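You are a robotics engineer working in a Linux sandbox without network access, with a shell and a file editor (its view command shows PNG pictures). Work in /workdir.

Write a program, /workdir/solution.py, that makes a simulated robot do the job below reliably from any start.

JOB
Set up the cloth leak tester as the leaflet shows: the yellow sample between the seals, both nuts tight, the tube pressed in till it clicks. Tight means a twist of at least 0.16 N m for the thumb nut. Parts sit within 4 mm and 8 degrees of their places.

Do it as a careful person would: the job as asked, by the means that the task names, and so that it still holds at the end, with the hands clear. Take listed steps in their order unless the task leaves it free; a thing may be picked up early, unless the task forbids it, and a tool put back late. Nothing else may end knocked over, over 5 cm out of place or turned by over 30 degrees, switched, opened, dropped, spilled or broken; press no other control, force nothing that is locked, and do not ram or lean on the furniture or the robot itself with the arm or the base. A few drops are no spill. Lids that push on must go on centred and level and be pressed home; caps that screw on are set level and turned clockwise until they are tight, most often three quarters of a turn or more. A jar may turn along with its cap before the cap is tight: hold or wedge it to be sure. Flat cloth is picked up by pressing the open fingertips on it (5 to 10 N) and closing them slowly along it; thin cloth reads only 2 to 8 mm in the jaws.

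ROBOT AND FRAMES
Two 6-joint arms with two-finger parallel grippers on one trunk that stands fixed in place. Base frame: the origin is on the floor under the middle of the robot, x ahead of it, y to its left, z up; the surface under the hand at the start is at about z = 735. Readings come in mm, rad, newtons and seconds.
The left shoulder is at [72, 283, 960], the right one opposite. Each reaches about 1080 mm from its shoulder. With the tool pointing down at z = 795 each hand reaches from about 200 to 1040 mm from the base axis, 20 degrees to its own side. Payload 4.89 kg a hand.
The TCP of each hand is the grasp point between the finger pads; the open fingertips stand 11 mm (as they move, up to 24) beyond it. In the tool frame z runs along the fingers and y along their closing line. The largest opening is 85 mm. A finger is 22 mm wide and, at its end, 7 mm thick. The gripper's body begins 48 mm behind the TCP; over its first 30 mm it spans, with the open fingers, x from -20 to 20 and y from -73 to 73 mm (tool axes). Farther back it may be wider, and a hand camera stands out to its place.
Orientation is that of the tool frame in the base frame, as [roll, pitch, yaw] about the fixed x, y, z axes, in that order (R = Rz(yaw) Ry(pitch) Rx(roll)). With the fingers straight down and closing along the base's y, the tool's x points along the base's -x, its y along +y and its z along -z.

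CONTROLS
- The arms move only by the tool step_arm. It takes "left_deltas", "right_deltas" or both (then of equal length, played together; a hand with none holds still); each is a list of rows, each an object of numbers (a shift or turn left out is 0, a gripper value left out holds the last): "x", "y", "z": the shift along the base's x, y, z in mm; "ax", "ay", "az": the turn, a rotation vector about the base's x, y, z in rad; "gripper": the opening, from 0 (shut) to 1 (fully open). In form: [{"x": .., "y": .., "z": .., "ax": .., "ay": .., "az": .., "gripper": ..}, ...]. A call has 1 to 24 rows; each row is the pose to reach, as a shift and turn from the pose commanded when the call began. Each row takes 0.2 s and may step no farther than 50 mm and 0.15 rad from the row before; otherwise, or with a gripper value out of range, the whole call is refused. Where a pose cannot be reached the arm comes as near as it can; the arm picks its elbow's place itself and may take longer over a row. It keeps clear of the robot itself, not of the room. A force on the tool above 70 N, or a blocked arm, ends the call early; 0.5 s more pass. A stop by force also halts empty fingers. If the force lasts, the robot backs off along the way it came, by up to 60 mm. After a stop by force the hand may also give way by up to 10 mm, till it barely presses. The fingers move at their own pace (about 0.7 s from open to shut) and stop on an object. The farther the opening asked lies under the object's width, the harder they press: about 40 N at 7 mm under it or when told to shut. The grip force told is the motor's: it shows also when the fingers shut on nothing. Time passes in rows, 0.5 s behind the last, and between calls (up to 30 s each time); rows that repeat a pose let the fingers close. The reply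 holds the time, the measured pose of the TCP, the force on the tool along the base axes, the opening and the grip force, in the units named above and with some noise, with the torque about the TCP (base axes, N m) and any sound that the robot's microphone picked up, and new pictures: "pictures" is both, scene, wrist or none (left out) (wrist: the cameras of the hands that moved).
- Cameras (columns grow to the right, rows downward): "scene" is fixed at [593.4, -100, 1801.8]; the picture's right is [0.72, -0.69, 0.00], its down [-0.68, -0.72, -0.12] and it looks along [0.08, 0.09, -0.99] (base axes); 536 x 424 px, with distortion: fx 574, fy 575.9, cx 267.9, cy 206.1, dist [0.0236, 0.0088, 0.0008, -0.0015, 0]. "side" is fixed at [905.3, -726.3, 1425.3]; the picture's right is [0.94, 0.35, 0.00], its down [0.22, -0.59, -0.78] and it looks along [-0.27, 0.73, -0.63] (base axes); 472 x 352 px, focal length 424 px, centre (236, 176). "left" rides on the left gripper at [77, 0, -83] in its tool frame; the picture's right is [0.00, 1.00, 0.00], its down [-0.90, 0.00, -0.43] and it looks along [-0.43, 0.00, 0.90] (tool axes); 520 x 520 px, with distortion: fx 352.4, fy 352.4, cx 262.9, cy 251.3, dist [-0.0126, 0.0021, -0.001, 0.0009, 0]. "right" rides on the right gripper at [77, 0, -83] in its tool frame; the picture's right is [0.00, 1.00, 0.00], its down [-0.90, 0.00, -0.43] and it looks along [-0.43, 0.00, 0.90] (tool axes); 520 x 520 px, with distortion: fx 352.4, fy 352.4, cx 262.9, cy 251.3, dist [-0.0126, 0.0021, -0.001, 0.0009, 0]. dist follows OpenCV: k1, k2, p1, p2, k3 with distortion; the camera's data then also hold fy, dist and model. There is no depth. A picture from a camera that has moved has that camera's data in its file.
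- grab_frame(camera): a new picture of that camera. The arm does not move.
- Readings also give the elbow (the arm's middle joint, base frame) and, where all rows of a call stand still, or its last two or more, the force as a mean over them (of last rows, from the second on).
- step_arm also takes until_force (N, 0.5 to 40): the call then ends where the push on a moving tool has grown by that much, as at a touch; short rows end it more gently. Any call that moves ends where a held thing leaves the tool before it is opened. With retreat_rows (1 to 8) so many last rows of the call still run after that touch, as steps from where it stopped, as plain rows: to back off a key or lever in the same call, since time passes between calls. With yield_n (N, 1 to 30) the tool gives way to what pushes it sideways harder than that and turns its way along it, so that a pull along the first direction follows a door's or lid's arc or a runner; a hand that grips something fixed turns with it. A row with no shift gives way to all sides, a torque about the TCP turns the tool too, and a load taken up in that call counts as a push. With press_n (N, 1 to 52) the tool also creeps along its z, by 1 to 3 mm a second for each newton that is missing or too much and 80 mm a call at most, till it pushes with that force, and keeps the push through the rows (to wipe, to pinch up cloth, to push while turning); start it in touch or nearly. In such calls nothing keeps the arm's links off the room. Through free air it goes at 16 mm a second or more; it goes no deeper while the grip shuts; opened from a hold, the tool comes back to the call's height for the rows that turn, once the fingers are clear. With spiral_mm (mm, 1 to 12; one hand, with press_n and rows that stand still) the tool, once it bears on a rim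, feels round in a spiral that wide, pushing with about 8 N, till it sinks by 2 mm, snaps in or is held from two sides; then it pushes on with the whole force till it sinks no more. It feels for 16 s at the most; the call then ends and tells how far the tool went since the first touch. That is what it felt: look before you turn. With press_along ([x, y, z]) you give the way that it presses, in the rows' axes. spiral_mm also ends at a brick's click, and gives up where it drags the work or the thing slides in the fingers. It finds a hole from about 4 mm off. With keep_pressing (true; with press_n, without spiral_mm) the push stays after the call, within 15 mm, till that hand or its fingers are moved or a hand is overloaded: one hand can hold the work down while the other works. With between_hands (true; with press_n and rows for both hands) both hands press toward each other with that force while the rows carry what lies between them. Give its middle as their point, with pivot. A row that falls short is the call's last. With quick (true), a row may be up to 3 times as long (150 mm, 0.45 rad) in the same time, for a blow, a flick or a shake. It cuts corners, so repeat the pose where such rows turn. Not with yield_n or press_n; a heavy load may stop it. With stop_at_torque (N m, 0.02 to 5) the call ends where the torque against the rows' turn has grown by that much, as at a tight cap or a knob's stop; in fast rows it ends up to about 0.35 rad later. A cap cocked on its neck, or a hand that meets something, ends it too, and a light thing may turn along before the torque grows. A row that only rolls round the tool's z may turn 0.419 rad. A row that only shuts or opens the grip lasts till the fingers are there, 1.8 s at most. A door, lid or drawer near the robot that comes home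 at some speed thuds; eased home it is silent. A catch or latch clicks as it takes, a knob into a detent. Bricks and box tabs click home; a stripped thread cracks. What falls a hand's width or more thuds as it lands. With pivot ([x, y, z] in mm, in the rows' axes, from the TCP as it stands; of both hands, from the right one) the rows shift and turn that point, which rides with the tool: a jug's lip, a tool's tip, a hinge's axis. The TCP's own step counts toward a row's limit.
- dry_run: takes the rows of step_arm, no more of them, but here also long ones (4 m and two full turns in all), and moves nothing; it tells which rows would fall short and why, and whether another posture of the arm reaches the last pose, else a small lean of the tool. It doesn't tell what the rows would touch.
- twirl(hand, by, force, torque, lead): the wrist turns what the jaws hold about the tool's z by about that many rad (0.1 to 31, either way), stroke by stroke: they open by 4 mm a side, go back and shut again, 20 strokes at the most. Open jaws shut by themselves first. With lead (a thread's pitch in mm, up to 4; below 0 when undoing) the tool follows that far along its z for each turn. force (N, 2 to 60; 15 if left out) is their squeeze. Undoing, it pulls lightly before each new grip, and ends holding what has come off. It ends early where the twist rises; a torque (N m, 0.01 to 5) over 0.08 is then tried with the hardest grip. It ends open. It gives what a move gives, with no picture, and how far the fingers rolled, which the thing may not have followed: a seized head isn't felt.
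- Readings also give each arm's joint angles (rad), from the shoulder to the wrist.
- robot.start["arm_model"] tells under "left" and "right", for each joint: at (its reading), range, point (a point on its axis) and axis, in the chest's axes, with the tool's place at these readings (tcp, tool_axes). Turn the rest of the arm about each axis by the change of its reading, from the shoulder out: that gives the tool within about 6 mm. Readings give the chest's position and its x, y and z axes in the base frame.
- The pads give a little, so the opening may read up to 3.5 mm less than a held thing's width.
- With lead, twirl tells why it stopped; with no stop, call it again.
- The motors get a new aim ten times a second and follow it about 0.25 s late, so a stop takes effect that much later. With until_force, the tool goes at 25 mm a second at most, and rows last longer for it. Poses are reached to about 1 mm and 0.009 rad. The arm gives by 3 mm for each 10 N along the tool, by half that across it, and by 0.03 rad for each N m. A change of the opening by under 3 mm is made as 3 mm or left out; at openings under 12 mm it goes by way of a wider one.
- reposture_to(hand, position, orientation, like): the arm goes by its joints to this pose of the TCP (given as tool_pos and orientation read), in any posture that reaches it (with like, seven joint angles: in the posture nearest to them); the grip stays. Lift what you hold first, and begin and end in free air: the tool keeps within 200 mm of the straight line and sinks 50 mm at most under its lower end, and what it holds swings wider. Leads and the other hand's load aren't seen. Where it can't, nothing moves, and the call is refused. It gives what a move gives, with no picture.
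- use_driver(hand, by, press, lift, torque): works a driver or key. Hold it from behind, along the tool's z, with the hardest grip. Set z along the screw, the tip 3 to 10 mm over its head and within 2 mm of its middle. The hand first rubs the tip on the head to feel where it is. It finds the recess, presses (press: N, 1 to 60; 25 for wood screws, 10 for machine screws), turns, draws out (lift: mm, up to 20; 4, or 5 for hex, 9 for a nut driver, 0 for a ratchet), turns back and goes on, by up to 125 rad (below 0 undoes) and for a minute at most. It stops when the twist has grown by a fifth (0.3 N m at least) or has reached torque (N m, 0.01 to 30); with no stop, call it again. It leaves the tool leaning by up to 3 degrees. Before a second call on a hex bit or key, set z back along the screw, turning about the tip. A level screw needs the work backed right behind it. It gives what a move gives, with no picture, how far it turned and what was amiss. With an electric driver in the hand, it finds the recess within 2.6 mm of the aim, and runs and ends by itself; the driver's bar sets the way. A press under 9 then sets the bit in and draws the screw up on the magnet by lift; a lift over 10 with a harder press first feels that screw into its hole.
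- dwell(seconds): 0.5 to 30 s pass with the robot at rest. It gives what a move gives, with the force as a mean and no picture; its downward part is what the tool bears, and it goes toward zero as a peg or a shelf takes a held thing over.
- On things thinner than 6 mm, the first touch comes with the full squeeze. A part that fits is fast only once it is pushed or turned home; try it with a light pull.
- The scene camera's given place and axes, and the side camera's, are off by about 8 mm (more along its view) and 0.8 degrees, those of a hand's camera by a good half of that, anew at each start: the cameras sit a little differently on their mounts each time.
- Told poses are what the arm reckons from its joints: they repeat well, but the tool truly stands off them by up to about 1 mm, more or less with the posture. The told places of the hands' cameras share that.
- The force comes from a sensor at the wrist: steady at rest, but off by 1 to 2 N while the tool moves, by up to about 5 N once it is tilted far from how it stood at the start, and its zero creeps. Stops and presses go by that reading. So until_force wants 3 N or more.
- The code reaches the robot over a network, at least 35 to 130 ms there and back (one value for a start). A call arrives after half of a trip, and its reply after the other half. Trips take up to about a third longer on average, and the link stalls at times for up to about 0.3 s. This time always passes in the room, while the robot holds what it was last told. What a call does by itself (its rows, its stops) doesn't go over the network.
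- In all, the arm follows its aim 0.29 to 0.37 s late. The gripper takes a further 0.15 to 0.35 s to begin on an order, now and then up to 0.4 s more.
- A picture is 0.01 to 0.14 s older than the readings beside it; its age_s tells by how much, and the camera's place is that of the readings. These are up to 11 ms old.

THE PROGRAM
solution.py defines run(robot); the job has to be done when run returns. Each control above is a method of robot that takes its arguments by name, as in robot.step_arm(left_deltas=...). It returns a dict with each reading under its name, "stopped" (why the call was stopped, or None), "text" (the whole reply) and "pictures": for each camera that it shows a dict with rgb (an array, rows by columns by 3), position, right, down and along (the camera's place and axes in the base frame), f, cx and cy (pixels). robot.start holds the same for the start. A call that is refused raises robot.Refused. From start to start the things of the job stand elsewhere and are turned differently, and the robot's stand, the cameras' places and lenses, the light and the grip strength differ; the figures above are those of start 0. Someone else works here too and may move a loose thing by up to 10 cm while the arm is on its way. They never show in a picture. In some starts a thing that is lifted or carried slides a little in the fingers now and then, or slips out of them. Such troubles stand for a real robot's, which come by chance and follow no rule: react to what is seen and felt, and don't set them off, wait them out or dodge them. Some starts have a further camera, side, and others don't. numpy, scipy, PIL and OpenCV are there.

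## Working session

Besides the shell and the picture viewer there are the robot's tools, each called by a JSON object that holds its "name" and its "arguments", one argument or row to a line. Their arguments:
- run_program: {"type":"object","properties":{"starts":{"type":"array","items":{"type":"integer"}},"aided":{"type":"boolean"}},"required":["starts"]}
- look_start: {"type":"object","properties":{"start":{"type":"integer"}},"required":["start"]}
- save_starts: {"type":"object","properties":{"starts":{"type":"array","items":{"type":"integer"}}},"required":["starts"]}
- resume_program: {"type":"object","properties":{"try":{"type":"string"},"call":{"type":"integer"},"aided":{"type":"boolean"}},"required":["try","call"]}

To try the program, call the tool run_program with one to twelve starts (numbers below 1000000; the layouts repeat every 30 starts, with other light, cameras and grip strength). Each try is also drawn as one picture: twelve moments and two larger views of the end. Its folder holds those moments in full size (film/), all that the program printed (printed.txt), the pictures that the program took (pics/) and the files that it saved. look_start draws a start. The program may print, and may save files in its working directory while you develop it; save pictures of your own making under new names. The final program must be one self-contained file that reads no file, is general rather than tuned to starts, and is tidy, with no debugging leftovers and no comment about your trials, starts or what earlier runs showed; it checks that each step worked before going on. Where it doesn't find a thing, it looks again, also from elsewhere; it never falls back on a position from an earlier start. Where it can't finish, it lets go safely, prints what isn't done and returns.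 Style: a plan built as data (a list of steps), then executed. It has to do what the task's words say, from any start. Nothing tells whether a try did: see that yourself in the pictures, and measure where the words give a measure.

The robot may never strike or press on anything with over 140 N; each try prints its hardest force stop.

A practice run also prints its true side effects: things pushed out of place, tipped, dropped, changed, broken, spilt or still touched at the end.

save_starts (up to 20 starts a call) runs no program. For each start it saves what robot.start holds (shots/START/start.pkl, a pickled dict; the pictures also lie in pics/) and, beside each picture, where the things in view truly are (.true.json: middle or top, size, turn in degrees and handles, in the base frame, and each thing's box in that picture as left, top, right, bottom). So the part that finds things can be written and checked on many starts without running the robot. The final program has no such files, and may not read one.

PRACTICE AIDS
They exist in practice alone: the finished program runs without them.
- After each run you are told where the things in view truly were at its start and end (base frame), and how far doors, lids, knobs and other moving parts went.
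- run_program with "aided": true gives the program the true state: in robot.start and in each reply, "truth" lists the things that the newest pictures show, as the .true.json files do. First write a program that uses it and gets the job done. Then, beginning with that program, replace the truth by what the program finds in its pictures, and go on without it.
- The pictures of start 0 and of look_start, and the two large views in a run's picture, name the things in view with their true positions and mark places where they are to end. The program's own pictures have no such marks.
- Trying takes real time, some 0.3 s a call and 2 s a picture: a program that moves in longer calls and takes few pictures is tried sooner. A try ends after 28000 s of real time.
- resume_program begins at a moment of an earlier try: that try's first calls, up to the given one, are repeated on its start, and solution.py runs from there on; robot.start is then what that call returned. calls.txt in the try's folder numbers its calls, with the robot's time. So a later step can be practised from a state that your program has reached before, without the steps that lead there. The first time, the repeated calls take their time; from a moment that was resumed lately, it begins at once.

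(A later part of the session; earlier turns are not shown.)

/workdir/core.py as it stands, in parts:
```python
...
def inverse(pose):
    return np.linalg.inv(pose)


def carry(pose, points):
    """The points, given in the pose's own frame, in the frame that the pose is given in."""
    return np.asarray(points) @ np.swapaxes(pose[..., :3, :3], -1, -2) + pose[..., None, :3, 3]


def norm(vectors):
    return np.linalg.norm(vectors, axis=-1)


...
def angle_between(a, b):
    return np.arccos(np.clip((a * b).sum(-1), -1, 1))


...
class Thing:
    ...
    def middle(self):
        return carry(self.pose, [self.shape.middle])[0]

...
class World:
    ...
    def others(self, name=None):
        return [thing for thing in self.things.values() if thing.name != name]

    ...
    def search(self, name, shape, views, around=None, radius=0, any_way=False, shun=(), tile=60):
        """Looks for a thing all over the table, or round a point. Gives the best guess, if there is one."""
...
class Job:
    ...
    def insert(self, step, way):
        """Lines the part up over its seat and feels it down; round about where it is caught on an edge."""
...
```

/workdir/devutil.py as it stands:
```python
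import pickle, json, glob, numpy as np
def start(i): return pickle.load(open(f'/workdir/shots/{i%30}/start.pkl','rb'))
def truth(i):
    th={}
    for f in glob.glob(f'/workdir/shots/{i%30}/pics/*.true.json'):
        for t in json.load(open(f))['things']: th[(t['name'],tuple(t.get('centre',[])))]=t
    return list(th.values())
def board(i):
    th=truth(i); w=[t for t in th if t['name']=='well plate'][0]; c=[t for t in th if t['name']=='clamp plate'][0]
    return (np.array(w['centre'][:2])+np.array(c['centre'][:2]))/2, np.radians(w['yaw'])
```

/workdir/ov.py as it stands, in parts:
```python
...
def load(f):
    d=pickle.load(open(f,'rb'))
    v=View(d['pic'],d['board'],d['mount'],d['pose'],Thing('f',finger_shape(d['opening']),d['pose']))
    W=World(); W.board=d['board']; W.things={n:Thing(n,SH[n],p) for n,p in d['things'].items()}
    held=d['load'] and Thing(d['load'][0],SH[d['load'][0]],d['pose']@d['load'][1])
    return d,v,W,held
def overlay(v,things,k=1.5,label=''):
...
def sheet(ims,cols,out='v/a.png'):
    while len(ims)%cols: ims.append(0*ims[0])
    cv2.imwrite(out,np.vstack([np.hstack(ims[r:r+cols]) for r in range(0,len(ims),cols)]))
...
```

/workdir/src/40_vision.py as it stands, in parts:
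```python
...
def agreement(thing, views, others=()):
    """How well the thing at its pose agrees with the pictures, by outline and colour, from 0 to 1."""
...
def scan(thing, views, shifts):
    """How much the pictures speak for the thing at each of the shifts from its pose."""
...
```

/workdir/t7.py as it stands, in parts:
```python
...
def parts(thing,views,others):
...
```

```bash
cd /workdir && F='=====|spiral|STOP|!!!|seated [a-z]|lowered|follow|heard|twirl|board|  --|found'; grep -E "$F" runs/014_start48/log.txt | grep -v "fit\[" | cut -c1-200 | head -40; echo; awk '/put well plate/{f=1} f' runs/014_start55/log.txt | grep -E "$F|fit.sight_load|fit.pick|w 2[0-9]" | cut -c1-200 | head -120
```

```text
board [ 810.66 -181.34  744.66] mount [ 2.16  2.76 11.75] base:0.00 well plate:0.81 clamp plate:0.86 funnel:0.78 cup:0.83 tube:0.54 sleeve 1:0.83 sleeve 2:0.65 hoop:0.62 nut 1:0.87 nut 2:0.83 seal 1:0
  -- locate put tube
  -- look_closely put tube
   found (np.float64(0.68), array([1008.71, -223.65,  820.03]), 'tilt 0')
===== carry_out put cup
   follow cup 0.87 [432.69 -21.73 767.81] tilt 0
38 t143 w290 12r {'until_force': 6}  d [  0.    0.  -14.4] err [ 0.  -0.2  6.2] z 806.1 F [ 0.1  0.  -0.3] w 50.0 18.1 STOP row 11: force 
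   lowered to [-0.24 -0.09 16.77]
   seated cup 0.82 [-0.2  0.8]
===== carry_out put sleeve 1
   follow sleeve 1 0.89 [ 677.12 -174.94  772.15] tilt 0
52 t175 w316 17r {'until_force': 6}  d [  0.    0.  -20.4] err [ 0.1 -0.3  3. ] z 919.7 F [-0.1 -1.2  1.3] w 18.8 25.9 STOP row 17: force 
   lowered to [-58.04   0.27 109.13]
54 t185 w331 3r {'press_n': 9, 'spiral_mm': 2, 'press_along': [0, 0, -1]}  d [0. 0. 0.] err [ -1.    0.9 -79.8] z 839.9 F [ 0.3 -1.   0.2] w 18.8 26.2  the right tool went since the first touch: [-0.8
55 t188 w334 12r {'until_force': 6}  d [  0.   0. -20.] err [-0.3 -0.2  7.1] z 827.0 F [-0.3 -0.5  0.5] w 18.8 25.8 STOP row 10: force 
   lowered to [-58.88  -0.77  16.31]
   seated sleeve 1 0.77 [-1.1  0.7]
===== carry_out put sleeve 2
!!! the sleeve 2 is not where it was; trying again
  -- recover
  -- locate put sleeve 2
  -- look_closely put sleeve 2
   found None
  -- look_closely put sleeve 2
   found (np.float64(0.62), array([1017.79, -387.63,  758.71]), 'tilt 90')
!!! there is no way to take the sleeve 2; trying again
  -- recover
  -- locate put sleeve 2
  -- look_closely put sleeve 2
   found (np.float64(0.58), array([ 929.3 , -299.53,  758.73]), 'tilt 88')
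!!! there is no way to take the sleeve 2; trying again
  -- recover
  -- locate put sleeve 2
  -- look_closely put sleeve 2
   found (np.float64(0.6), array([1017.58, -390.35,  757.33]), 'tilt 82')
!!! there is no way to take the sleeve 2; trying again
  -- recover
  -- locate put sleeve 2
  -- look_closely put sleeve 2
   found (np.float64(0.52), array([1017.13, -388.54,  759.56]), 'tilt 86')

===== carry_out put well plate
!!! the well plate is not where it was; trying again
  -- recover
  -- locate put well plate
  -- look_closely put well plate
   found None
  -- look_closely put well plate
   found (np.float64(0.86), array([611.79, 230.17, 768.88]), 'tilt 0')
   follow well plate 0.88 [612.04 230.01 768.71] tilt 0
   fit[pick_up] well plate 0.78 tool d [ 0.11 -0.26 -0.16] deg [ 0.2 -0.3  0.2]
   fit[sight_load] well plate 0.72 tool d [-0.05 -0.06  0.02] deg [-0.  -0.4  0.2]
101 t349 w516 18r {'until_force': 6}  d [  0.    0.  -21.6] err [ 0.  -0.2  4.1] z 871.5 F [-0.1 -0.2  0.6] w 56.1 35.6 STOP row 18: force 
   lowered to [ -0.13   0.32 108.35]
   fit[sight_load] well plate 0.73 tool d [ 0.05 -0.05  0.01] deg [-0.  -0.1  0.1]
103 t356 w529 3r {'press_n': 9, 'spiral_mm': 2, 'press_along': [0, 0, -1]}  d [0. 0. 0.] err [  0.6  -1.  -37.9] z 833.6 F [-0.8 -0.3  1.1] w 56.1 35.5 STOP row 3: it sank and bears again, or is held 
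104 t358 w533 5r {'until_force': 6}  d [ 0.  0. -6.] err [-0.1  0.   6. ] z 833.6 F [0.  0.1 0.2] w 56.1 35.2 STOP row 5: force 
   lowered to [ 0.97 -0.08 70.45]
   seated well plate 0.75 [0.8 0.3]
===== carry_out put seal 1
   follow seal 1 0.85 [675.18 315.23 757.16] tilt 0
   fit[pick_up] seal 1 0.79 tool d [-0.56 -0.26  0.11] deg [0.  0.1 0. ]
112 t377 w550 3r  g25 d [0. 0. 0.] err [-0.6  0.2  1.2] z 782.6 F [-0.5 -0.2  2.7] w 27.9 10.1  
113 t380 w554 13r   d [-17.7 -10.4  87. ] err [ 0.9 -0.1 -1.7] z 867.9 F [ 0.4 -0.3 -0.4] w 27.9 10.3  
114 t384 w559 18r   d [ 130.  -220.7   24.7] err [-0.5 -0.3  0.6] z 893.2 F [ 0.8 -0.3  0. ] w 27.9 9.9  
115 t385 w561 1r {'pictures': 'wrist'}  d [0. 0. 0.] err [0.  0.  0.2] z 893.4 F [ 0.8 -0.3  0. ] w 27.9 10.0  
   fit[sight_load] seal 1 0.50 tool d [ 0.5   0.02 -0.06] deg [ 0.  -0.2  0. ]
   fit[sight_load] seal 1 0.69 tool d [ 0.66 -0.1   0.01] deg [0.  0.2 0. ]
   fit[sight_load] seal 1 0.39 tool d [ 0.44 -0.08 -0.02] deg [-0.  -0.3  0. ]
116 t389 w564 8r   d [  2.   -0.4 -16.3] err [ 0.1  0.4 -0.9] z 876.2 F [ 0.4 -0.2 -0.1] w 27.9 10.4  
117 t392 w571 13r {'until_force': 6}  d [  0.    0.  -15.6] err [0.2 0.4 5.6] z 866.2 F [0.5 0.2 0.6] w 25.2 19.6 STOP row 13: force 
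   lowered to [ 0.54  1.11 92.41]
118 t393 w574 1r {'pictures': 'wrist'}  d [0. 0. 0.] err [ 0.  -0.9  0.2] z 866.4 F [ 0.4 -0.2 -0.3] w 25.2 0.1 STOP row 1: the held thing left the tool 
   fit[sight_load] seal 1 0.08 tool d [ 0.08 -0.1  -0.01] deg [-0.  -0.1 -0. ]
   fit[sight_load] seal 1 0.07 tool d [ 0.12 -0.05 -0.01] deg [-0. -0. -0.]
   fit[sight_load] seal 1 0.06 tool d [ 0.12 -0.02  0.01] deg [-0.  -0.1 -0. ]
   fit[sight_load] seal 1 0.35 tool d [-0.07 -0.14  0.3 ] deg [-0.   0.6 -0.1]
   fit[sight_load] seal 1 0.34 tool d [-0.04 -0.    0.23] deg [-0.   0.7  0.4]
   fit[sight_load] seal 1 0.34 tool d [ 0.15  0.02 -0.11] deg [-0.   0.6  0.1]
119 t403 w617 3r {'press_n': 9, 'spiral_mm': 2, 'press_along': [0, 0, -1]}  d [0. 0. 0.] err [-1.8  1.  -8.8] z 857.6 F [0.5 0.7 0.9] w 24.8 0.0 STOP row 3: it sank and bears again, or is held from tw
120 t405 w623 9r {'until_force': 6}  d [  0.    0.  -10.8] err [ 0.1  0.3 10.8] z 857.6 F [0.8 0.1 0.5] w 25.2 0.0 STOP row 4: force 
!!! the seal 1 left the fingers; trying again
  -- recover
121 t407 w631 3r   d [0. 0. 0.] err [ 0.  -0.2  0.1] z 857.7 F [-0.7  1.9 -0.1] w 25.2 0.0  
122 t411 w636 16r   d [  0.   0. 125.] err [ 0.  -0.3  0. ] z 982.7 F [ 0.3 -0.3 -0.5] w 25.2 0.1  
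  -- locate put seal 1
  -- look_closely put seal 1
   found (np.float64(0.84), array([788.74,  80.48, 827.85]), 'tilt 0')
   seated seal 1 0.74 [-1.2  0.8]
===== carry_out put hoop
   follow hoop 0.83 [615.23 375.17 758.66] tilt 0
   fit[pick_up] hoop 0.87 tool d [ 0.19  0.01 -0.52] deg [ 0. -0. -0.]
   fit[sight_load] hoop 0.82 tool d [-0.07 -0.07  0.06] deg [-0.1 -0.3  0. ]
141 t466 w684 21r {'until_force': 6}  d [  0.    0.  -25.2] err [-0.4 -0.1  7.1] z 857.4 F [ 1.  -0.3  0.5] w 44.3 17.2 STOP row 20: force 
   lowered to [ 0.38 -0.3  85.52]
   seated hoop 0.79 [-0.2  0.4]
===== carry_out put seal 2
   follow seal 2 0.84 [735.44 255.03 757.44] tilt 0
   fit[pick_up] seal 2 0.83 tool d [-0.33 -0.26  0.25] deg [ 0.  0. -0.]
149 t484 w701 3r  g25 d [0. 0. 0.] err [-0.2  0.5  5.3] z 786.7 F [0.  0.3 0.8] w 25.2 0.0 STOP row 3: the held thing left the tool 
!!! the fingers did not get the seal 2; trying again
  -- recover
150 t486 w704 3r   d [0. 0. 0.] err [0. 0. 0.] z 786.7 F [0.1 0.1 0.5] w 25.2 0.0  
151 t490 w708 16r   d [  0.   0. 125.] err [ 0.3 -0.4 -0.1] z 911.6 F [ 0.7 -0.1 -0.6] w 25.2 0.1  
   follow seal 2 0.86 [736.2  256.37 757.47] tilt 0
   fit[pick_up] seal 2 0.83 tool d [-0.32  0.14  0.25] deg [ 0.  0. -0.]
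157 t502 w718 3r  g25 d [0. 0. 0.] err [ 0.   0.  -0.1] z 781.2 F [0.6 0.2 0.3] w 25.2 0.0  
!!! the fingers did not get the seal 2; trying again
  -- recover
158 t504 w720 3r   d [0. 0. 0.] err [0.  0.  0.1] z 781.3 F [0.4 0.1 0.2] w 25.2 0.1  
159 t508 w722 16r   d [  0.   0. 125.] err [-0.2 -0.3 -0.7] z 905.6 F [ 0.5 -0.2 -0.6] w 25.2 0.1  
   follow seal 2 0.85 [734.94 265.94 757.09] tilt 0
   follow seal 2 0.85 [735.28 265.69 757.09] tilt 0
   fit[pick_up] seal 2 0.78 tool d [-0.19  0.43  0.07] deg [ 0.   0.1 -0. ]
166 t522 w734 3r  g25 d [0. 0. 0.] err [0.2 0.1 1.4] z 782.8 F [ 0.2 -0.4  3.2] w 28.3 9.2  
167 t525 w737 13r   d [-18.4 -10.5  86.7] err [ 0.  -0.4 -1.9] z 867.6 F [ 0.9  0.  -0.2] w 27.9 10.2  
168 t529 w741 17r   d [  71.5 -171.7   40.5] err [-0.3  0.7 -0.3] z 907.8 F [ 0.5 -0.6  0.2] w 27.9 9.1  
169 t530 w743 1r {'pictures': 'wrist'}  d [0. 0. 0.] err [0.  0.  0.1] z 907.9 F [ 0.6 -0.8  0. ] w 27.9 10.4  
   fit[sight_load] seal 2 0.34 tool d [ 0.41  0.11 -0.06] deg [-0.  -0.1  0. ]
   fit[sight_load] seal 2 0.60 tool d [0.79 0.04 0.03] deg [-0.   0.2 -0. ]
   fit[sight_load] seal 2 0.25 tool d [ 0.27 -0.    0.03] deg [-0.   0.1  0. ]
   fit[sight_load] seal 2 0.66 tool d [ 1.17 -0.06 -1.64] deg [-0.   1.2 -0.3]
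   fit[sight_load] seal 2 0.73 tool d [ 0.44 -0.05 -0.54] deg [-0.   1.  -0.5]
   fit[sight_load] seal 2 0.53 tool d [ 0.91  0.09 -1.31] deg [-0.   1.  -0.1]
170 t534 w746 11r   d [  2.1  -1.9 -31.5] err [ 0.3 -0.3  0.4] z 876.8 F [ 0.6 -0.3  0.5] w 27.9 10.4  
171 t536 w752 13r {'until_force': 6}  d [  0.    0.  -15.6] err [ 0.   0.7 10.4] z 871.6 F [ 0.2 -0.3  1.7] w 28.3 10.3 STOP row 9: force 
   lowered to [ 0.34  0.04 98.62]
172 t537 w754 1r {'pictures': 'wrist'}  d [0. 0. 0.] err [-0.5 -1.3  0.2] z 871.8 F [ 0.6  0.4 -0.3] w 27.9 10.4  
   fit[sight_load] seal 2 0.19 tool d [ 0.08  0.18 -0.05] deg [ 0.  -0.2  0. ]
   fit[sight_load] seal 2 0.31 tool d [ 0.22 -0.   -0.12] deg [-0.  -0.2 -0. ]
   fit[sight_load] seal 2 0.10 tool d [ 0.03  0.05 -0.03] deg [-0.  -0.2  0. ]
   fit[sight_load] seal 2 0.75 tool d [ 0.23 -0.17 -0.55] deg [-0.  -0.3 -0.1]
   fit[sight_load] seal 2 0.78 tool d [-1.15 -0.13  1.49] deg [-0.  -1.3 -0.1]
   fit[sight_load] seal 2 0.69 tool d [ 1.5  -0.19 -2.39] deg [-0.   0.6 -0.1]
!!! the seal 2 does not go down to its seat; trying again
  -- recover
173 t539 w758 3r   d [0. 0. 0.] err [0. 0. 0.] z 871.8 F [ 0.8  0.1 -0.1] w 27.9 10.2  
174 t543 w762 16r   d [  0.   0. 125.] err [ 0.3  0.4 -0.4] z 996.4 F [ 0.6 -0.5 -0.4] w 27.9 10.1  
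  -- set_down put seal 2
!!! there is no place to put the seal 2 down; trying again
  -- recover
175 t544 w763 3r   d [0. 0. 0.] err [ 0.   0.  -0.1] z 996.3 F [ 0.6 -0.5 -0.6] w 27.9 10.2  
176 t546 w765 6r   d [ 0.   0.  20.8] err [0.  0.4 0.1] z 1017.2 F [ 0.3 -0.6 -0.4] w 27.9 9.7  
  -- set_down put seal 2
!!! there is no place to put the seal 2 down; trying again
  -- recover
177 t547 w766 3r   d [0. 0. 0.] err [0.1 0.  0. ] z 1017.2 F [ 0.4 -0.6 -0.4] w 27.9 10.0  
178 t549 w767 3r   d [0. 0. 0.] err [0.  0.  0.1] z 1017.3 F [ 0.3 -0.3 -0.2] w 27.9 10.4  
  -- set_down put seal 2
!!! there is no place to put the seal 2 down; giving up
  -- recover
179 t550 w769 3r   d [0. 0. 0.] err [0. 0. 0.] z 1017.3 F [ 0.3 -0.6 -0.3] w 27.9 9.9  
180 t551 w770 3r   d [0. 0. 0.] err [ 0.   0.  -0.1] z 1017.2 F [ 0.4 -0.5 -0.4] w 27.9 10.4  
!!! Not done: put the seal 2, put the clamp plate, put the nut 1, tighten the nut 1, put the nut 2, tighten the nut 2, tighten the nut 1, put the tube, press the tube, put the funnel
  -- set_down put seal 2
!!! there is no place to put the seal 2 down; trying again
  -- recover
181 t553 w771 3r   d [0. 0. 0.] err [0.  0.  0.1] z 1017.3 F [ 0.4 -0.6 -0.4] w 27.9 10.0  
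182 t554 w772 3r   d [0. 0. 0.] err [0. 0. 0.] z 1017.3 F [ 0.4 -0.6 -0.3] w 27.9 9.6  
  -- set_down put seal 2
!!! there is no place to put the seal 2 down; trying again
```

```bash
cd /workdir && ls runs/014_start48/*.pkl | xargs -n1 basename | tr '\n' ' ' | cut -c1-400; python3 - <<'EOF'
import sys; sys.path.insert(0,'/workdir')
from ov import *
import glob
fs=sorted(glob.glob('runs/014_start48/v*.pkl'))
d,v,W,h=load([f for f in fs if int(f[-7:-4])>=24][0])
for n,t in W.things.items(): print(n,t.middle.round(1),np.degrees(t.tilt).round())
ims=[]
for f in fs[:4]+[f for f in fs if 57<int(f[-7:-4])<64][:2]:
    _,v,_,_=load(f); v.mount=d['mount']
    ims.append(overlay(v,list(W.things.values()),0.9,f[-8:-4]))
sheet(ims,3)
EOF
```

```text
v003.pkl v005.pkl v007.pkl v009.pkl v011.pkl v013.pkl v015.pkl v017.pkl v019.pkl v022.pkl v024.pkl v027.pkl v029.pkl v031.pkl v036.pkl v041.pkl v043.pkl v045.pkl v050.pkl v053.pkl v058.pkl v060.pkl v064.pkl v066.pkl v069.pkl v071.pkl v073.pkl v075.pkl v077.pkl v079.pkl v081.pkl v084.pkl v088.pkl v090.pkl v093.pkl v097.pkl v099.pkl v102.pkl v106.pkl v108.pkl v111.pkl v115.pkl v117.pkl v120.pkl 
base [ 824.8 -167.2  806.2] 0.0
well plate [648.1 -18.9 766.8] 0.0
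clamp plate [ 972.9 -344.8  764.4] 0.0
funnel [1119.8 -331.4  774.8] 0.0
cup [432.2 -22.2 766.9] 0.0
sleeve 1 [ 676.8 -175.1  772.2] 0.0
sleeve 2 [269.5  34.  744.4] 81.0
hoop [651.8 126.1 757.1] 0.0
nut 1 [ 837.3 -370.1  752.2] 0.0
nut 2 [ 902.2 -429.5  752.1] 0.0
seal 1 [771.9   5.6 755.4] 0.0
seal 2 [711.8  65.9 755.7] 0.0
```

View /workdir/v/a.png

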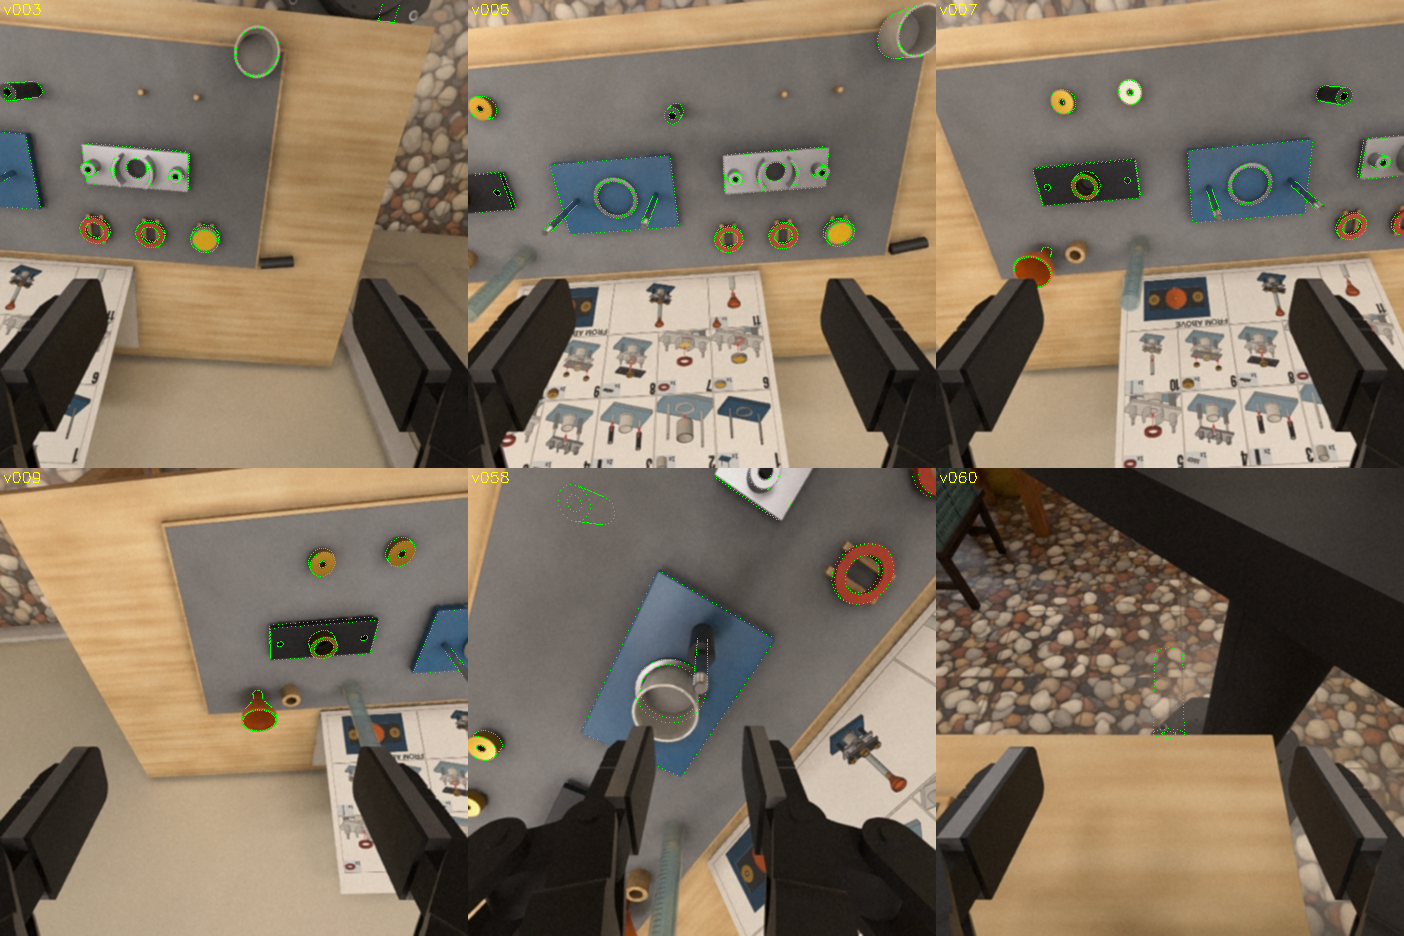

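```bash
cd /workdir && cat > t9.py <<'EOF'
import sys,glob,time
from t7 import *
def survey(run):
    fs=sorted(glob.glob(f'runs/{run}/v*.pkl'))
    ds=[load(f) for f in fs[:12]]
    k=next(i for i,x in enumerate(ds) if len(x[2].things)>5)
    d,_,W,_=ds[k]
    views=[x[1] for x in ds[:4]]
    for v in views: v.mount=d['mount']; v.board=d['board']
    return views,W,d
if __name__=='__main__':
    views,W,d=survey('014_start48')
    false=W.things.pop('sleeve 2')
    print('false',agreement(false,views,W.others()),parts(false,views,W.others()))
    t=W.search('sleeve 2',SLEEVE,views,np.array([595,243,744]),30,True); print(t.match,t.middle,parts(t,views,W.others()),scan(t,views,np.zeros((1,3))),scan(false,views,np.zeros((1,3))))
    old=W.refine
    def refine(t,v):
        r=old(t,v); print('  cand',t.middle,'%.0f'%np.degrees(t.tilt),scan(t,v,np.zeros((1,3))),'%.2f'%r.match); return r
    W.refine=refine
    t0=time.time(); t=W.search('sleeve 2',SLEEVE,views,any_way=True); print(time.time()-t0)
    views,W,d=survey('014_start55')
    for n,t in W.things.items(): print(n,t.middle.round(1),np.degrees(t.tilt).round(),'%.2f'%agreement(t,views,W.others(n)))
EOF
OMP_NUM_THREADS=1 python3 t9.py; grep -E "^board" runs/014_start55/log.txt; sed -n '/put well plate/,/look_closely/p' runs/014_start55/log.txt | cut -c1-150 | head
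```

```text
false 0.6453590585231543 ('hit 0.75 clear 0.78 n 51 tint 0.59', array([ 0.03,  0.08,  0.13,  0.05,  0.15,  0.23, -0.59, -0.32, -0.08]))
0.6687984031316694 [596.74 239.91 743.55] ('hit 0.70 clear 0.94 n 188 tint 0.72', array([ 0.03,  0.13,  0.17,  0.03,  0.23,  0.27, -1.  , -0.59, -0.3 ])) [0.6] [0.47]
  cand [357.72 -29.72 743.58] 90 [0.32] 0.62
  cand [331.69  -3.57 743.58] 90 [0.3] 0.44
  cand [604.46 238.77 743.58] 90 [0.29] 0.63
  cand [266.86  36.87 743.58] 90 [0.3] 0.63
  cand [ 989.5  -394.07  769.85] 90 [0.27] 0.39
  cand [287.28  40.95 743.58] 90 [0.27] 0.36
14.044254302978516
base [788.7  81.8 807.8] 0.0 0.89
well plate [ 829.  -313.4  758.5] 6.0 0.84
clamp plate [937.4 -95.3 765.3] 0.0 0.87
funnel [1061.8  -72.7  776.4] 0.0 0.78
cup [591.4  78.  768.6] 0.0 0.87
tube [972.5  25.3 821.3] 0.0 0.60
sleeve 1 [705.9   3.1 774.2] 0.0 0.93
sleeve 2 [735.2 -61.2 773.9] 0.0 0.74
hoop [615.3 375.2 758.4] 0.0 0.74
nut 1 [ 852.5 -184.5  753. ] 0.0 0.86
nut 2 [ 793.1 -136.4  753.3] 0.0 0.84
seal 1 [675.5 314.9 757.2] 0.0 0.78
seal 2 [735.4 254.9 757.3] 0.0 0.76
board [774.53  67.69 746.26] mount [-2.01  0.24  8.76] base:0.00 well plate:0.84 clamp plate:0.87 funnel:0.78 cup:0.87 tube:0.60 sleeve 1:0.93 sleeve 2:0.74 hoop:0.74 nut 1:0.86 nut 2:0.84 seal 1:0.78 seal 2:0.76
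===== carry_out put well plate
66 t198 w342 16r  g85 d [   3.4 -353.3  -94.6] err [ 0.  -0.2  0.3] z 852.7 F [-0.1  0.5  0.2] w 85.3 0.1  
67 t199 w343 1r {'pictures': 'wrist'}  d [0. 0. 0.] err [0.  0.  0.2] z 852.9 F [-0.3  0.5  0.2] w 85.3 0.2  
!!! the well plate is not where it was; trying again
  -- recover
68 t216 w367 3r   d [0. 0. 0.] err [0. 0. 0.] z 852.9 F [-0.2  0.3 -0.2] w 85.3 0.1  
69 t220 w369 16r   d [  0.   0. 125.] err [-0.2  0.2 -0.7] z 977.2 F [ 0.1  0.2 -0.7] w 85.3 0.1  
  -- locate put well plate
  -- look_closely put well plate
  -- look_closely put well plate
```

```bash
cd /workdir && python3 - <<'EOF'
import sys; sys.path.insert(0,'/workdir')
from ov import *
import glob
np.set_printoptions(suppress=True,precision=2,linewidth=200)
ims=[]
os.environ['CROP']='110,150,410,450'
for c in (111,115,118,148,156,165,169,172):
    try: d,v,W,h=load(f'runs/014_start55/v{c:03d}.pkl')
    except FileNotFoundError: print('no',c); continue
    if h: W.things[h.name]=h
    print(c,'tilt',np.degrees(angle_between(d['pose'][:3,2],-Z)).round(1),'y',d['pose'][:3,1]@d['board'][:3,:3],'z',d['pose'][:3,2]@d['board'][:3,:3],d['opening'],h and d['load'][1][:3,3])
    ims.append(overlay(v,[t for n,t in W.things.items() if 'seal' in n or n=='well plate'],1.15,str(c)))
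sheet(ims,4)
EOF
```

```text
111 tilt 19.9 y [-0.97  0.25 -0.01] z [ 0.09  0.33 -0.94] 58 None
115 tilt 19.8 y [-0.  1. -0.] z [ 0.34 -0.   -0.94] 28 [ 7.42  0.   26.2 ]
118 tilt 20.1 y [-0.  1.  0.] z [ 0.34  0.   -0.94] 25 [ 8.09 -0.1  26.21]
148 tilt 20.1 y [-0.87  0.5   0.  ] z [ 0.17  0.3  -0.94] 58 None
no 156
165 tilt 20.4 y [-0.97  0.26 -0.  ] z [ 0.09  0.34 -0.94] 58 None
169 tilt 20.2 y [-0.  1. -0.] z [ 0.34 -0.   -0.94] 28 [ 7.54  0.   26.33]
172 tilt 20.8 y [0.01 1.   0.  ] z [ 0.36  0.   -0.93] 28 [ 9.63 -0.06 24.97]
```

View /workdir/v/a.png

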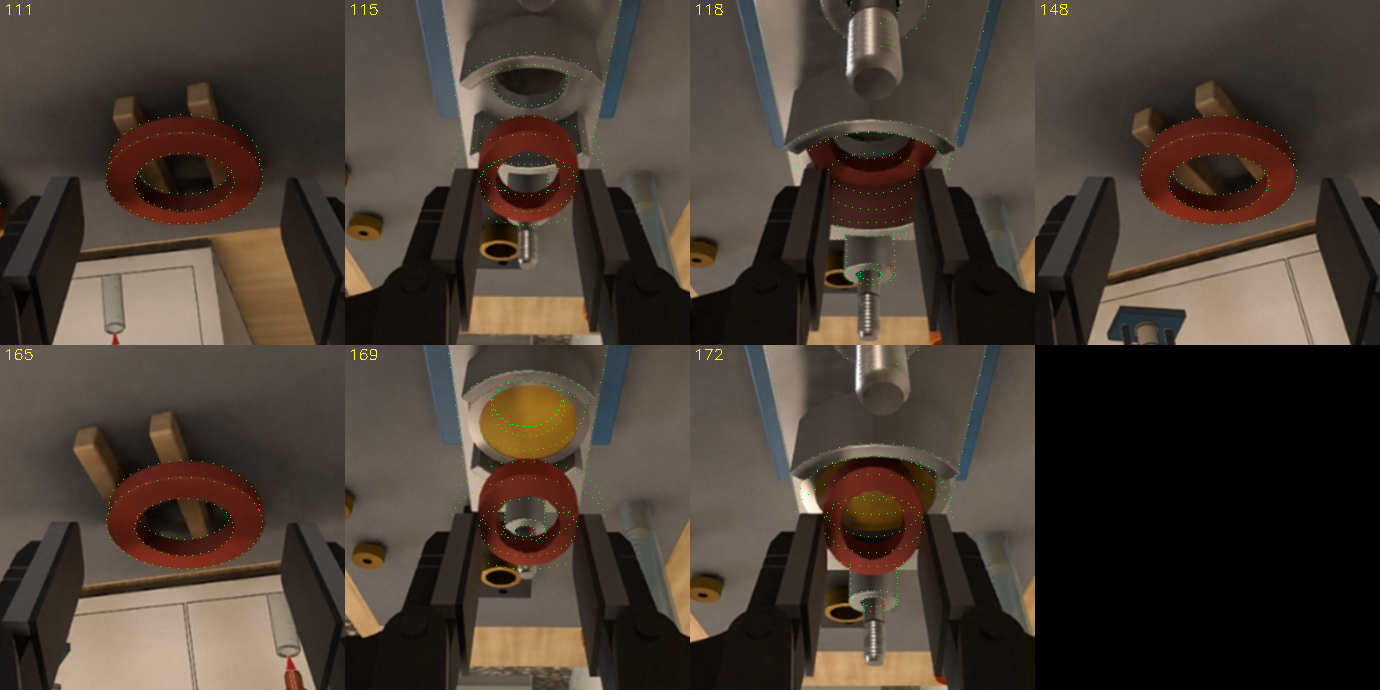

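```bash
cd /workdir && for s in 38 42 59; do echo "######## $s"; grep -E -B4 -A0 "!!!" runs/014_start$s/log.txt | cut -c1-230; grep -E "found|fit.sight_load" runs/014_start$s/log.txt | awk '/found/{print; next} {n=split($0,a,"[][]"); split(a[4],d," "); split(a[6],r," "); if (d[1]^2+d[3]^2>1.5 || r[2]^2>4) print}' | cut -c1-150; done
```

```text
######## 38
69 t217 w342 1r {'pictures': 'wrist'}  d [0. 0. 0.] err [0.  0.  0.1] z 770.1 F [ 0.4 -0.4  1.2] w 70.4 0.1  
   fit[pick_up] well plate 0.69 tool d [ 0.03 -0.16 -0.28] deg [ 0.1 -0.1  0.1]
70 t219 w345 3r  g47 d [0. 0. 0.] err [-0.1  0.   0.1] z 770.2 F [0.7 0.1 0.9] w 56.0 24.2  
71 t222 w347 13r   d [ 0.3 -0.2 92. ] err [ -0.1  -0.2 -13.2] z 849.0 F [ 0.3 -0.2  0. ] w 47.2 0.0 STOP row 12: the held thing left the tool 
!!! the well plate did not come along; trying again
   found (np.float64(0.85), array([ 497.33, -270.91,  767.55]), 'tilt 0')
######## 42
   fit[pick_up] cup 0.86 tool d [0.11 0.   0.07] deg [-0.1  0.1  0.3]
32 t126 w254 3r  g46 d [0. 0. 0.] err [ 0.  -0.1  0.1] z 785.8 F [ 0.3 -0.1  0.1] w 50.5 18.8  
33 t129 w257 13r   d [-12.  -11.9  89.5] err [-0.2 -0.3 -0.4] z 874.9 F [ 0.  -0.1 -1.1] w 50.5 19.1  
34 t132 w260 20r   d [260.5  62.1 -27.5] err [-81.1 -28.3 130.5] z 977.9 F [-0.3  0.7  0. ] w 45.6 0.1 STOP row 11: the held thing left the tool heard: thud
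!!! the arm was stopped on its way: stopped in row 11 (right hand): the held thing left the tool; the commanded pose is now the measured one; trying again
--
149 t433 w607 1r {'pictures': 'wrist'}  d [0. 0. 0.] err [-0.1  0.   0. ] z 773.2 F [-0.5 -1.1  1.6] w 69.9 0.1  
   fit[pick_up] clamp plate 0.80 tool d [ 0.04  0.04 -0.69] deg [ 0.1  0.1 -0.1]
150 t435 w611 3r  g47 d [0. 0. 0.] err [0. 0. 0.] z 773.2 F [ 0.1 -1.5  1.7] w 55.9 34.6  
151 t437 w613 13r   d [-14.7  14.4  87.6] err [ 15.4 -14.3 -55.7] z 805.1 F [-0.7 -1.2  1.8] w 47.2 0.1 STOP row 6: the held thing left the tool 
!!! the clamp plate did not come along; trying again
--
204 t718 w1005 1r {'pictures': 'wrist'}  d [0. 0. 0.] err [0.1 0.  0. ] z 772.6 F [-0.2  0.3  0.6] w 42.1 0.1  
   fit[pick_up] nut 2 0.71 tool d [-0.09  0.02 -0.24] deg [-0. -0. -0.]
205 t720 w1008 3r  g20 d [0. 0. 0.] err [0.  0.  0.1] z 772.7 F [-0.1  0.3  0.6] w 28.9 35.0  
206 t722 w1011 13r   d [ 0.  -0.1 92. ] err [  0.2  -0.3 -33.2] z 831.5 F [-0.6 -0.1 -0.4] w 19.2 0.1 STOP row 9: the held thing left the tool 
!!! the nut 2 did not come along; trying again
--
   lowered to [ -0.63   0.49 257.49]
286 t1078 w1547 1r {'pictures': 'wrist'}  d [0. 0. 0.] err [0.  0.1 0.1] z 1067.1 F [-0.2  1.6 -2.9] w 54.0 18.6  
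   fit[sight_load] funnel 0.18 tool d [ 0.18 -0.12 -0.05] deg [ 0.   0.2 -0. ]
   fit[sight_load] funnel 0.73 tool d [ 1.06  0.01 -1.89] deg [-0.  -1.7  0.5]
!!! the funnel does not go down to its seat; trying again
   found (np.float64(0.62), array([1043.04, -187.72,  820.6 ]), 'tilt 0')
   found (np.float64(0.88), array([ 737.78, -169.1 ,  768.06]), 'tilt 0')
   fit[sight_load] seal 1 0.83 tool d [ 0.7   0.03 -1.27] deg [ 0.   0.7 -0.1]
   fit[sight_load] seal 1 0.75 tool d [ 1.68  0.02 -2.71] deg [ 0.   1.4 -0.1]
   found (np.float64(0.91), array([1007.5 , -307.97,  765.48]), 'tilt 0')
   found (np.float64(0.84), array([ 937.63, -392.95,  752.59]), 'tilt 0')
   fit[sight_load] funnel 0.73 tool d [ 1.06  0.01 -1.89] deg [-0.  -1.7  0.5]
######## 59
   seated nut 1 0.76 [0.6 0.7]
===== carry_out put tube
193 t835 w1243 9r  g85 d [-217.3  -82.    48.5] err [-0.1 -0.2  0.1] z 970.5 F [ 0.9 -2.  -0.3] w 85.2 0.0  
194 t836 w1244 1r {'pictures': 'wrist'}  d [0. 0. 0.] err [0.3 0.1 0. ] z 970.5 F [ 1.1 -2.  -0.3] w 85.2 0.0  
!!! the tube is not where it was; trying again
   found None
   found None
   found (np.float64(0.74), array([1007.41, -222.8 ,  820.23]), 'tilt 0')
```

```bash
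cd /workdir && grep -hE "^board" runs/014_start{38,42,59}/log.txt | cut -c1-250; grep -h "STOP the twist" runs/014_start{38,59}/log.txt | cut -c130-330; cat > t10.py <<'EOF'
import sys,glob
from t9 import *
import devutil
for run in sys.argv[1:]:
    views,W,d=survey(run); st=int(run.split('start')[1]); tr=devutil.truth(st)
    for n,t in W.things.items():
        c=np.array([x['centre'] for x in tr if 'centre' in x]); e=norm(c-t.middle).min()
        if e>3 and n!='base': print(run,n,'off by %.0f'%e,carry(inverse(W.board),[t.middle])[0].round(),'tilt %.0f'%np.degrees(t.tilt),parts(t,views,W.others(n))[0])
    for l in open(f'runs/{run}/log.txt'):
        if l.startswith('   follow'):
            p=np.array(l.split('[')[1].split(']')[0].split(),float); e=norm(c-p).min()
            if e>3: print(run,l.strip(),'moved %.0f'%e)
EOF
OMP_NUM_THREADS=1 python3 t10.py 013_start4 013_start1 014_start38 014_start42 014_start48 014_start55 014_start59
```

```text
board [ 495.11 -500.19  745.46] mount [-0.82  4.29 12.66] base:0.00 well plate:0.82 clamp plate:0.82 funnel:0.71 cup:0.85 tube:0.64 sleeve 1:0.85 sleeve 2:0.84 hoop:0.80 nut 1:0.86 nut 2:0.80 seal 1:0.74 seal 2:0.69
board [ 844.85 -145.22  745.35] mount [ 2.45  1.24 -1.14] base:0.00 well plate:0.85 clamp plate:0.91 funnel:0.82 cup:0.91 tube:0.57 sleeve 1:0.90 sleeve 2:0.87 hoop:0.82 nut 1:0.87 nut 2:0.84 seal 1:0.78 seal 2:0.78
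board [ 808.97 -180.5   745.12] mount [-0.25 -3.81  4.99] base:0.00 well plate:0.83 clamp plate:0.86 funnel:0.79 cup:0.89 tube:0.65 sleeve 1:0.85 sleeve 2:0.83 hoop:0.82 nut 1:0.85 nut 2:0.85 seal 1:0.75 seal 2:0.74
6  1.1 -1. ] z 882.0 F [ 0.4 -0.5 -0.1] w 43.2 0.0 STOP the twist at the wrist rose to the torque asked for fingers rolled: 7.138 | strokes: 5
2 -0.3  0.7] z 882.7 F [ 0.1 -0.3  0.2] w 42.4 0.2 STOP the twist at the wrist rose to the torque asked for fingers rolled: 6.702 | strokes: 5
 0.6 0.5] z 882.5 F [-0.6 -0.6  0.4] w 43.6 0.0 STOP the twist at the wrist rose to the torque asked for fingers rolled: 0.157 | strokes: 2
  0.3 -0.8] z 882.0 F [ 0.8 -1.3 -0.6] w 42.5 0.0 STOP the twist at the wrist rose to the torque asked for fingers rolled: 6.667 | strokes: 5
2 -0.1 -0.4] z 883.4 F [ 0.8 -1.9  0.3] w 42.5 0.0 STOP the twist at the wrist rose to the torque asked for fingers rolled: 6.667 | strokes: 5
 0.3 0.1] z 881.9 F [ 0.7 -1.6 -0.5] w 42.8 0.1 STOP the twist at the wrist rose to the torque asked for fingers rolled: 0.0 | strokes: 2
013_start1 follow sleeve 2 0.79 [ 667.46 -266.29  740.5 ] tilt 89 moved 59
013_start1 follow sleeve 2 0.83 [ 663.94 -264.29  740.71] tilt 89 moved 56
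014_start42 follow cup 0.90 [ 737.57 -168.71  768.9 ] tilt 1 moved 111
014_start48 sleeve 2 off by 172 [-535. -231.   -0.] tilt 81 hit 0.75 clear 0.78 n 51 tint 0.59
014_start55 well plate off by 131 [ 308. -231.   12.] tilt 6 hit 0.98 clear 0.96 n 48 tint 0.34
014_start55 follow seal 2 0.85 [734.94 265.94 757.09] tilt 0 moved 11
014_start55 follow seal 2 0.85 [735.28 265.69 757.09] tilt 0 moved 11
014_start59 tube off by 173 [-172. -209.   62.] tilt 11 hit 0.77 clear 0.86 n 161 tint 0.34
```

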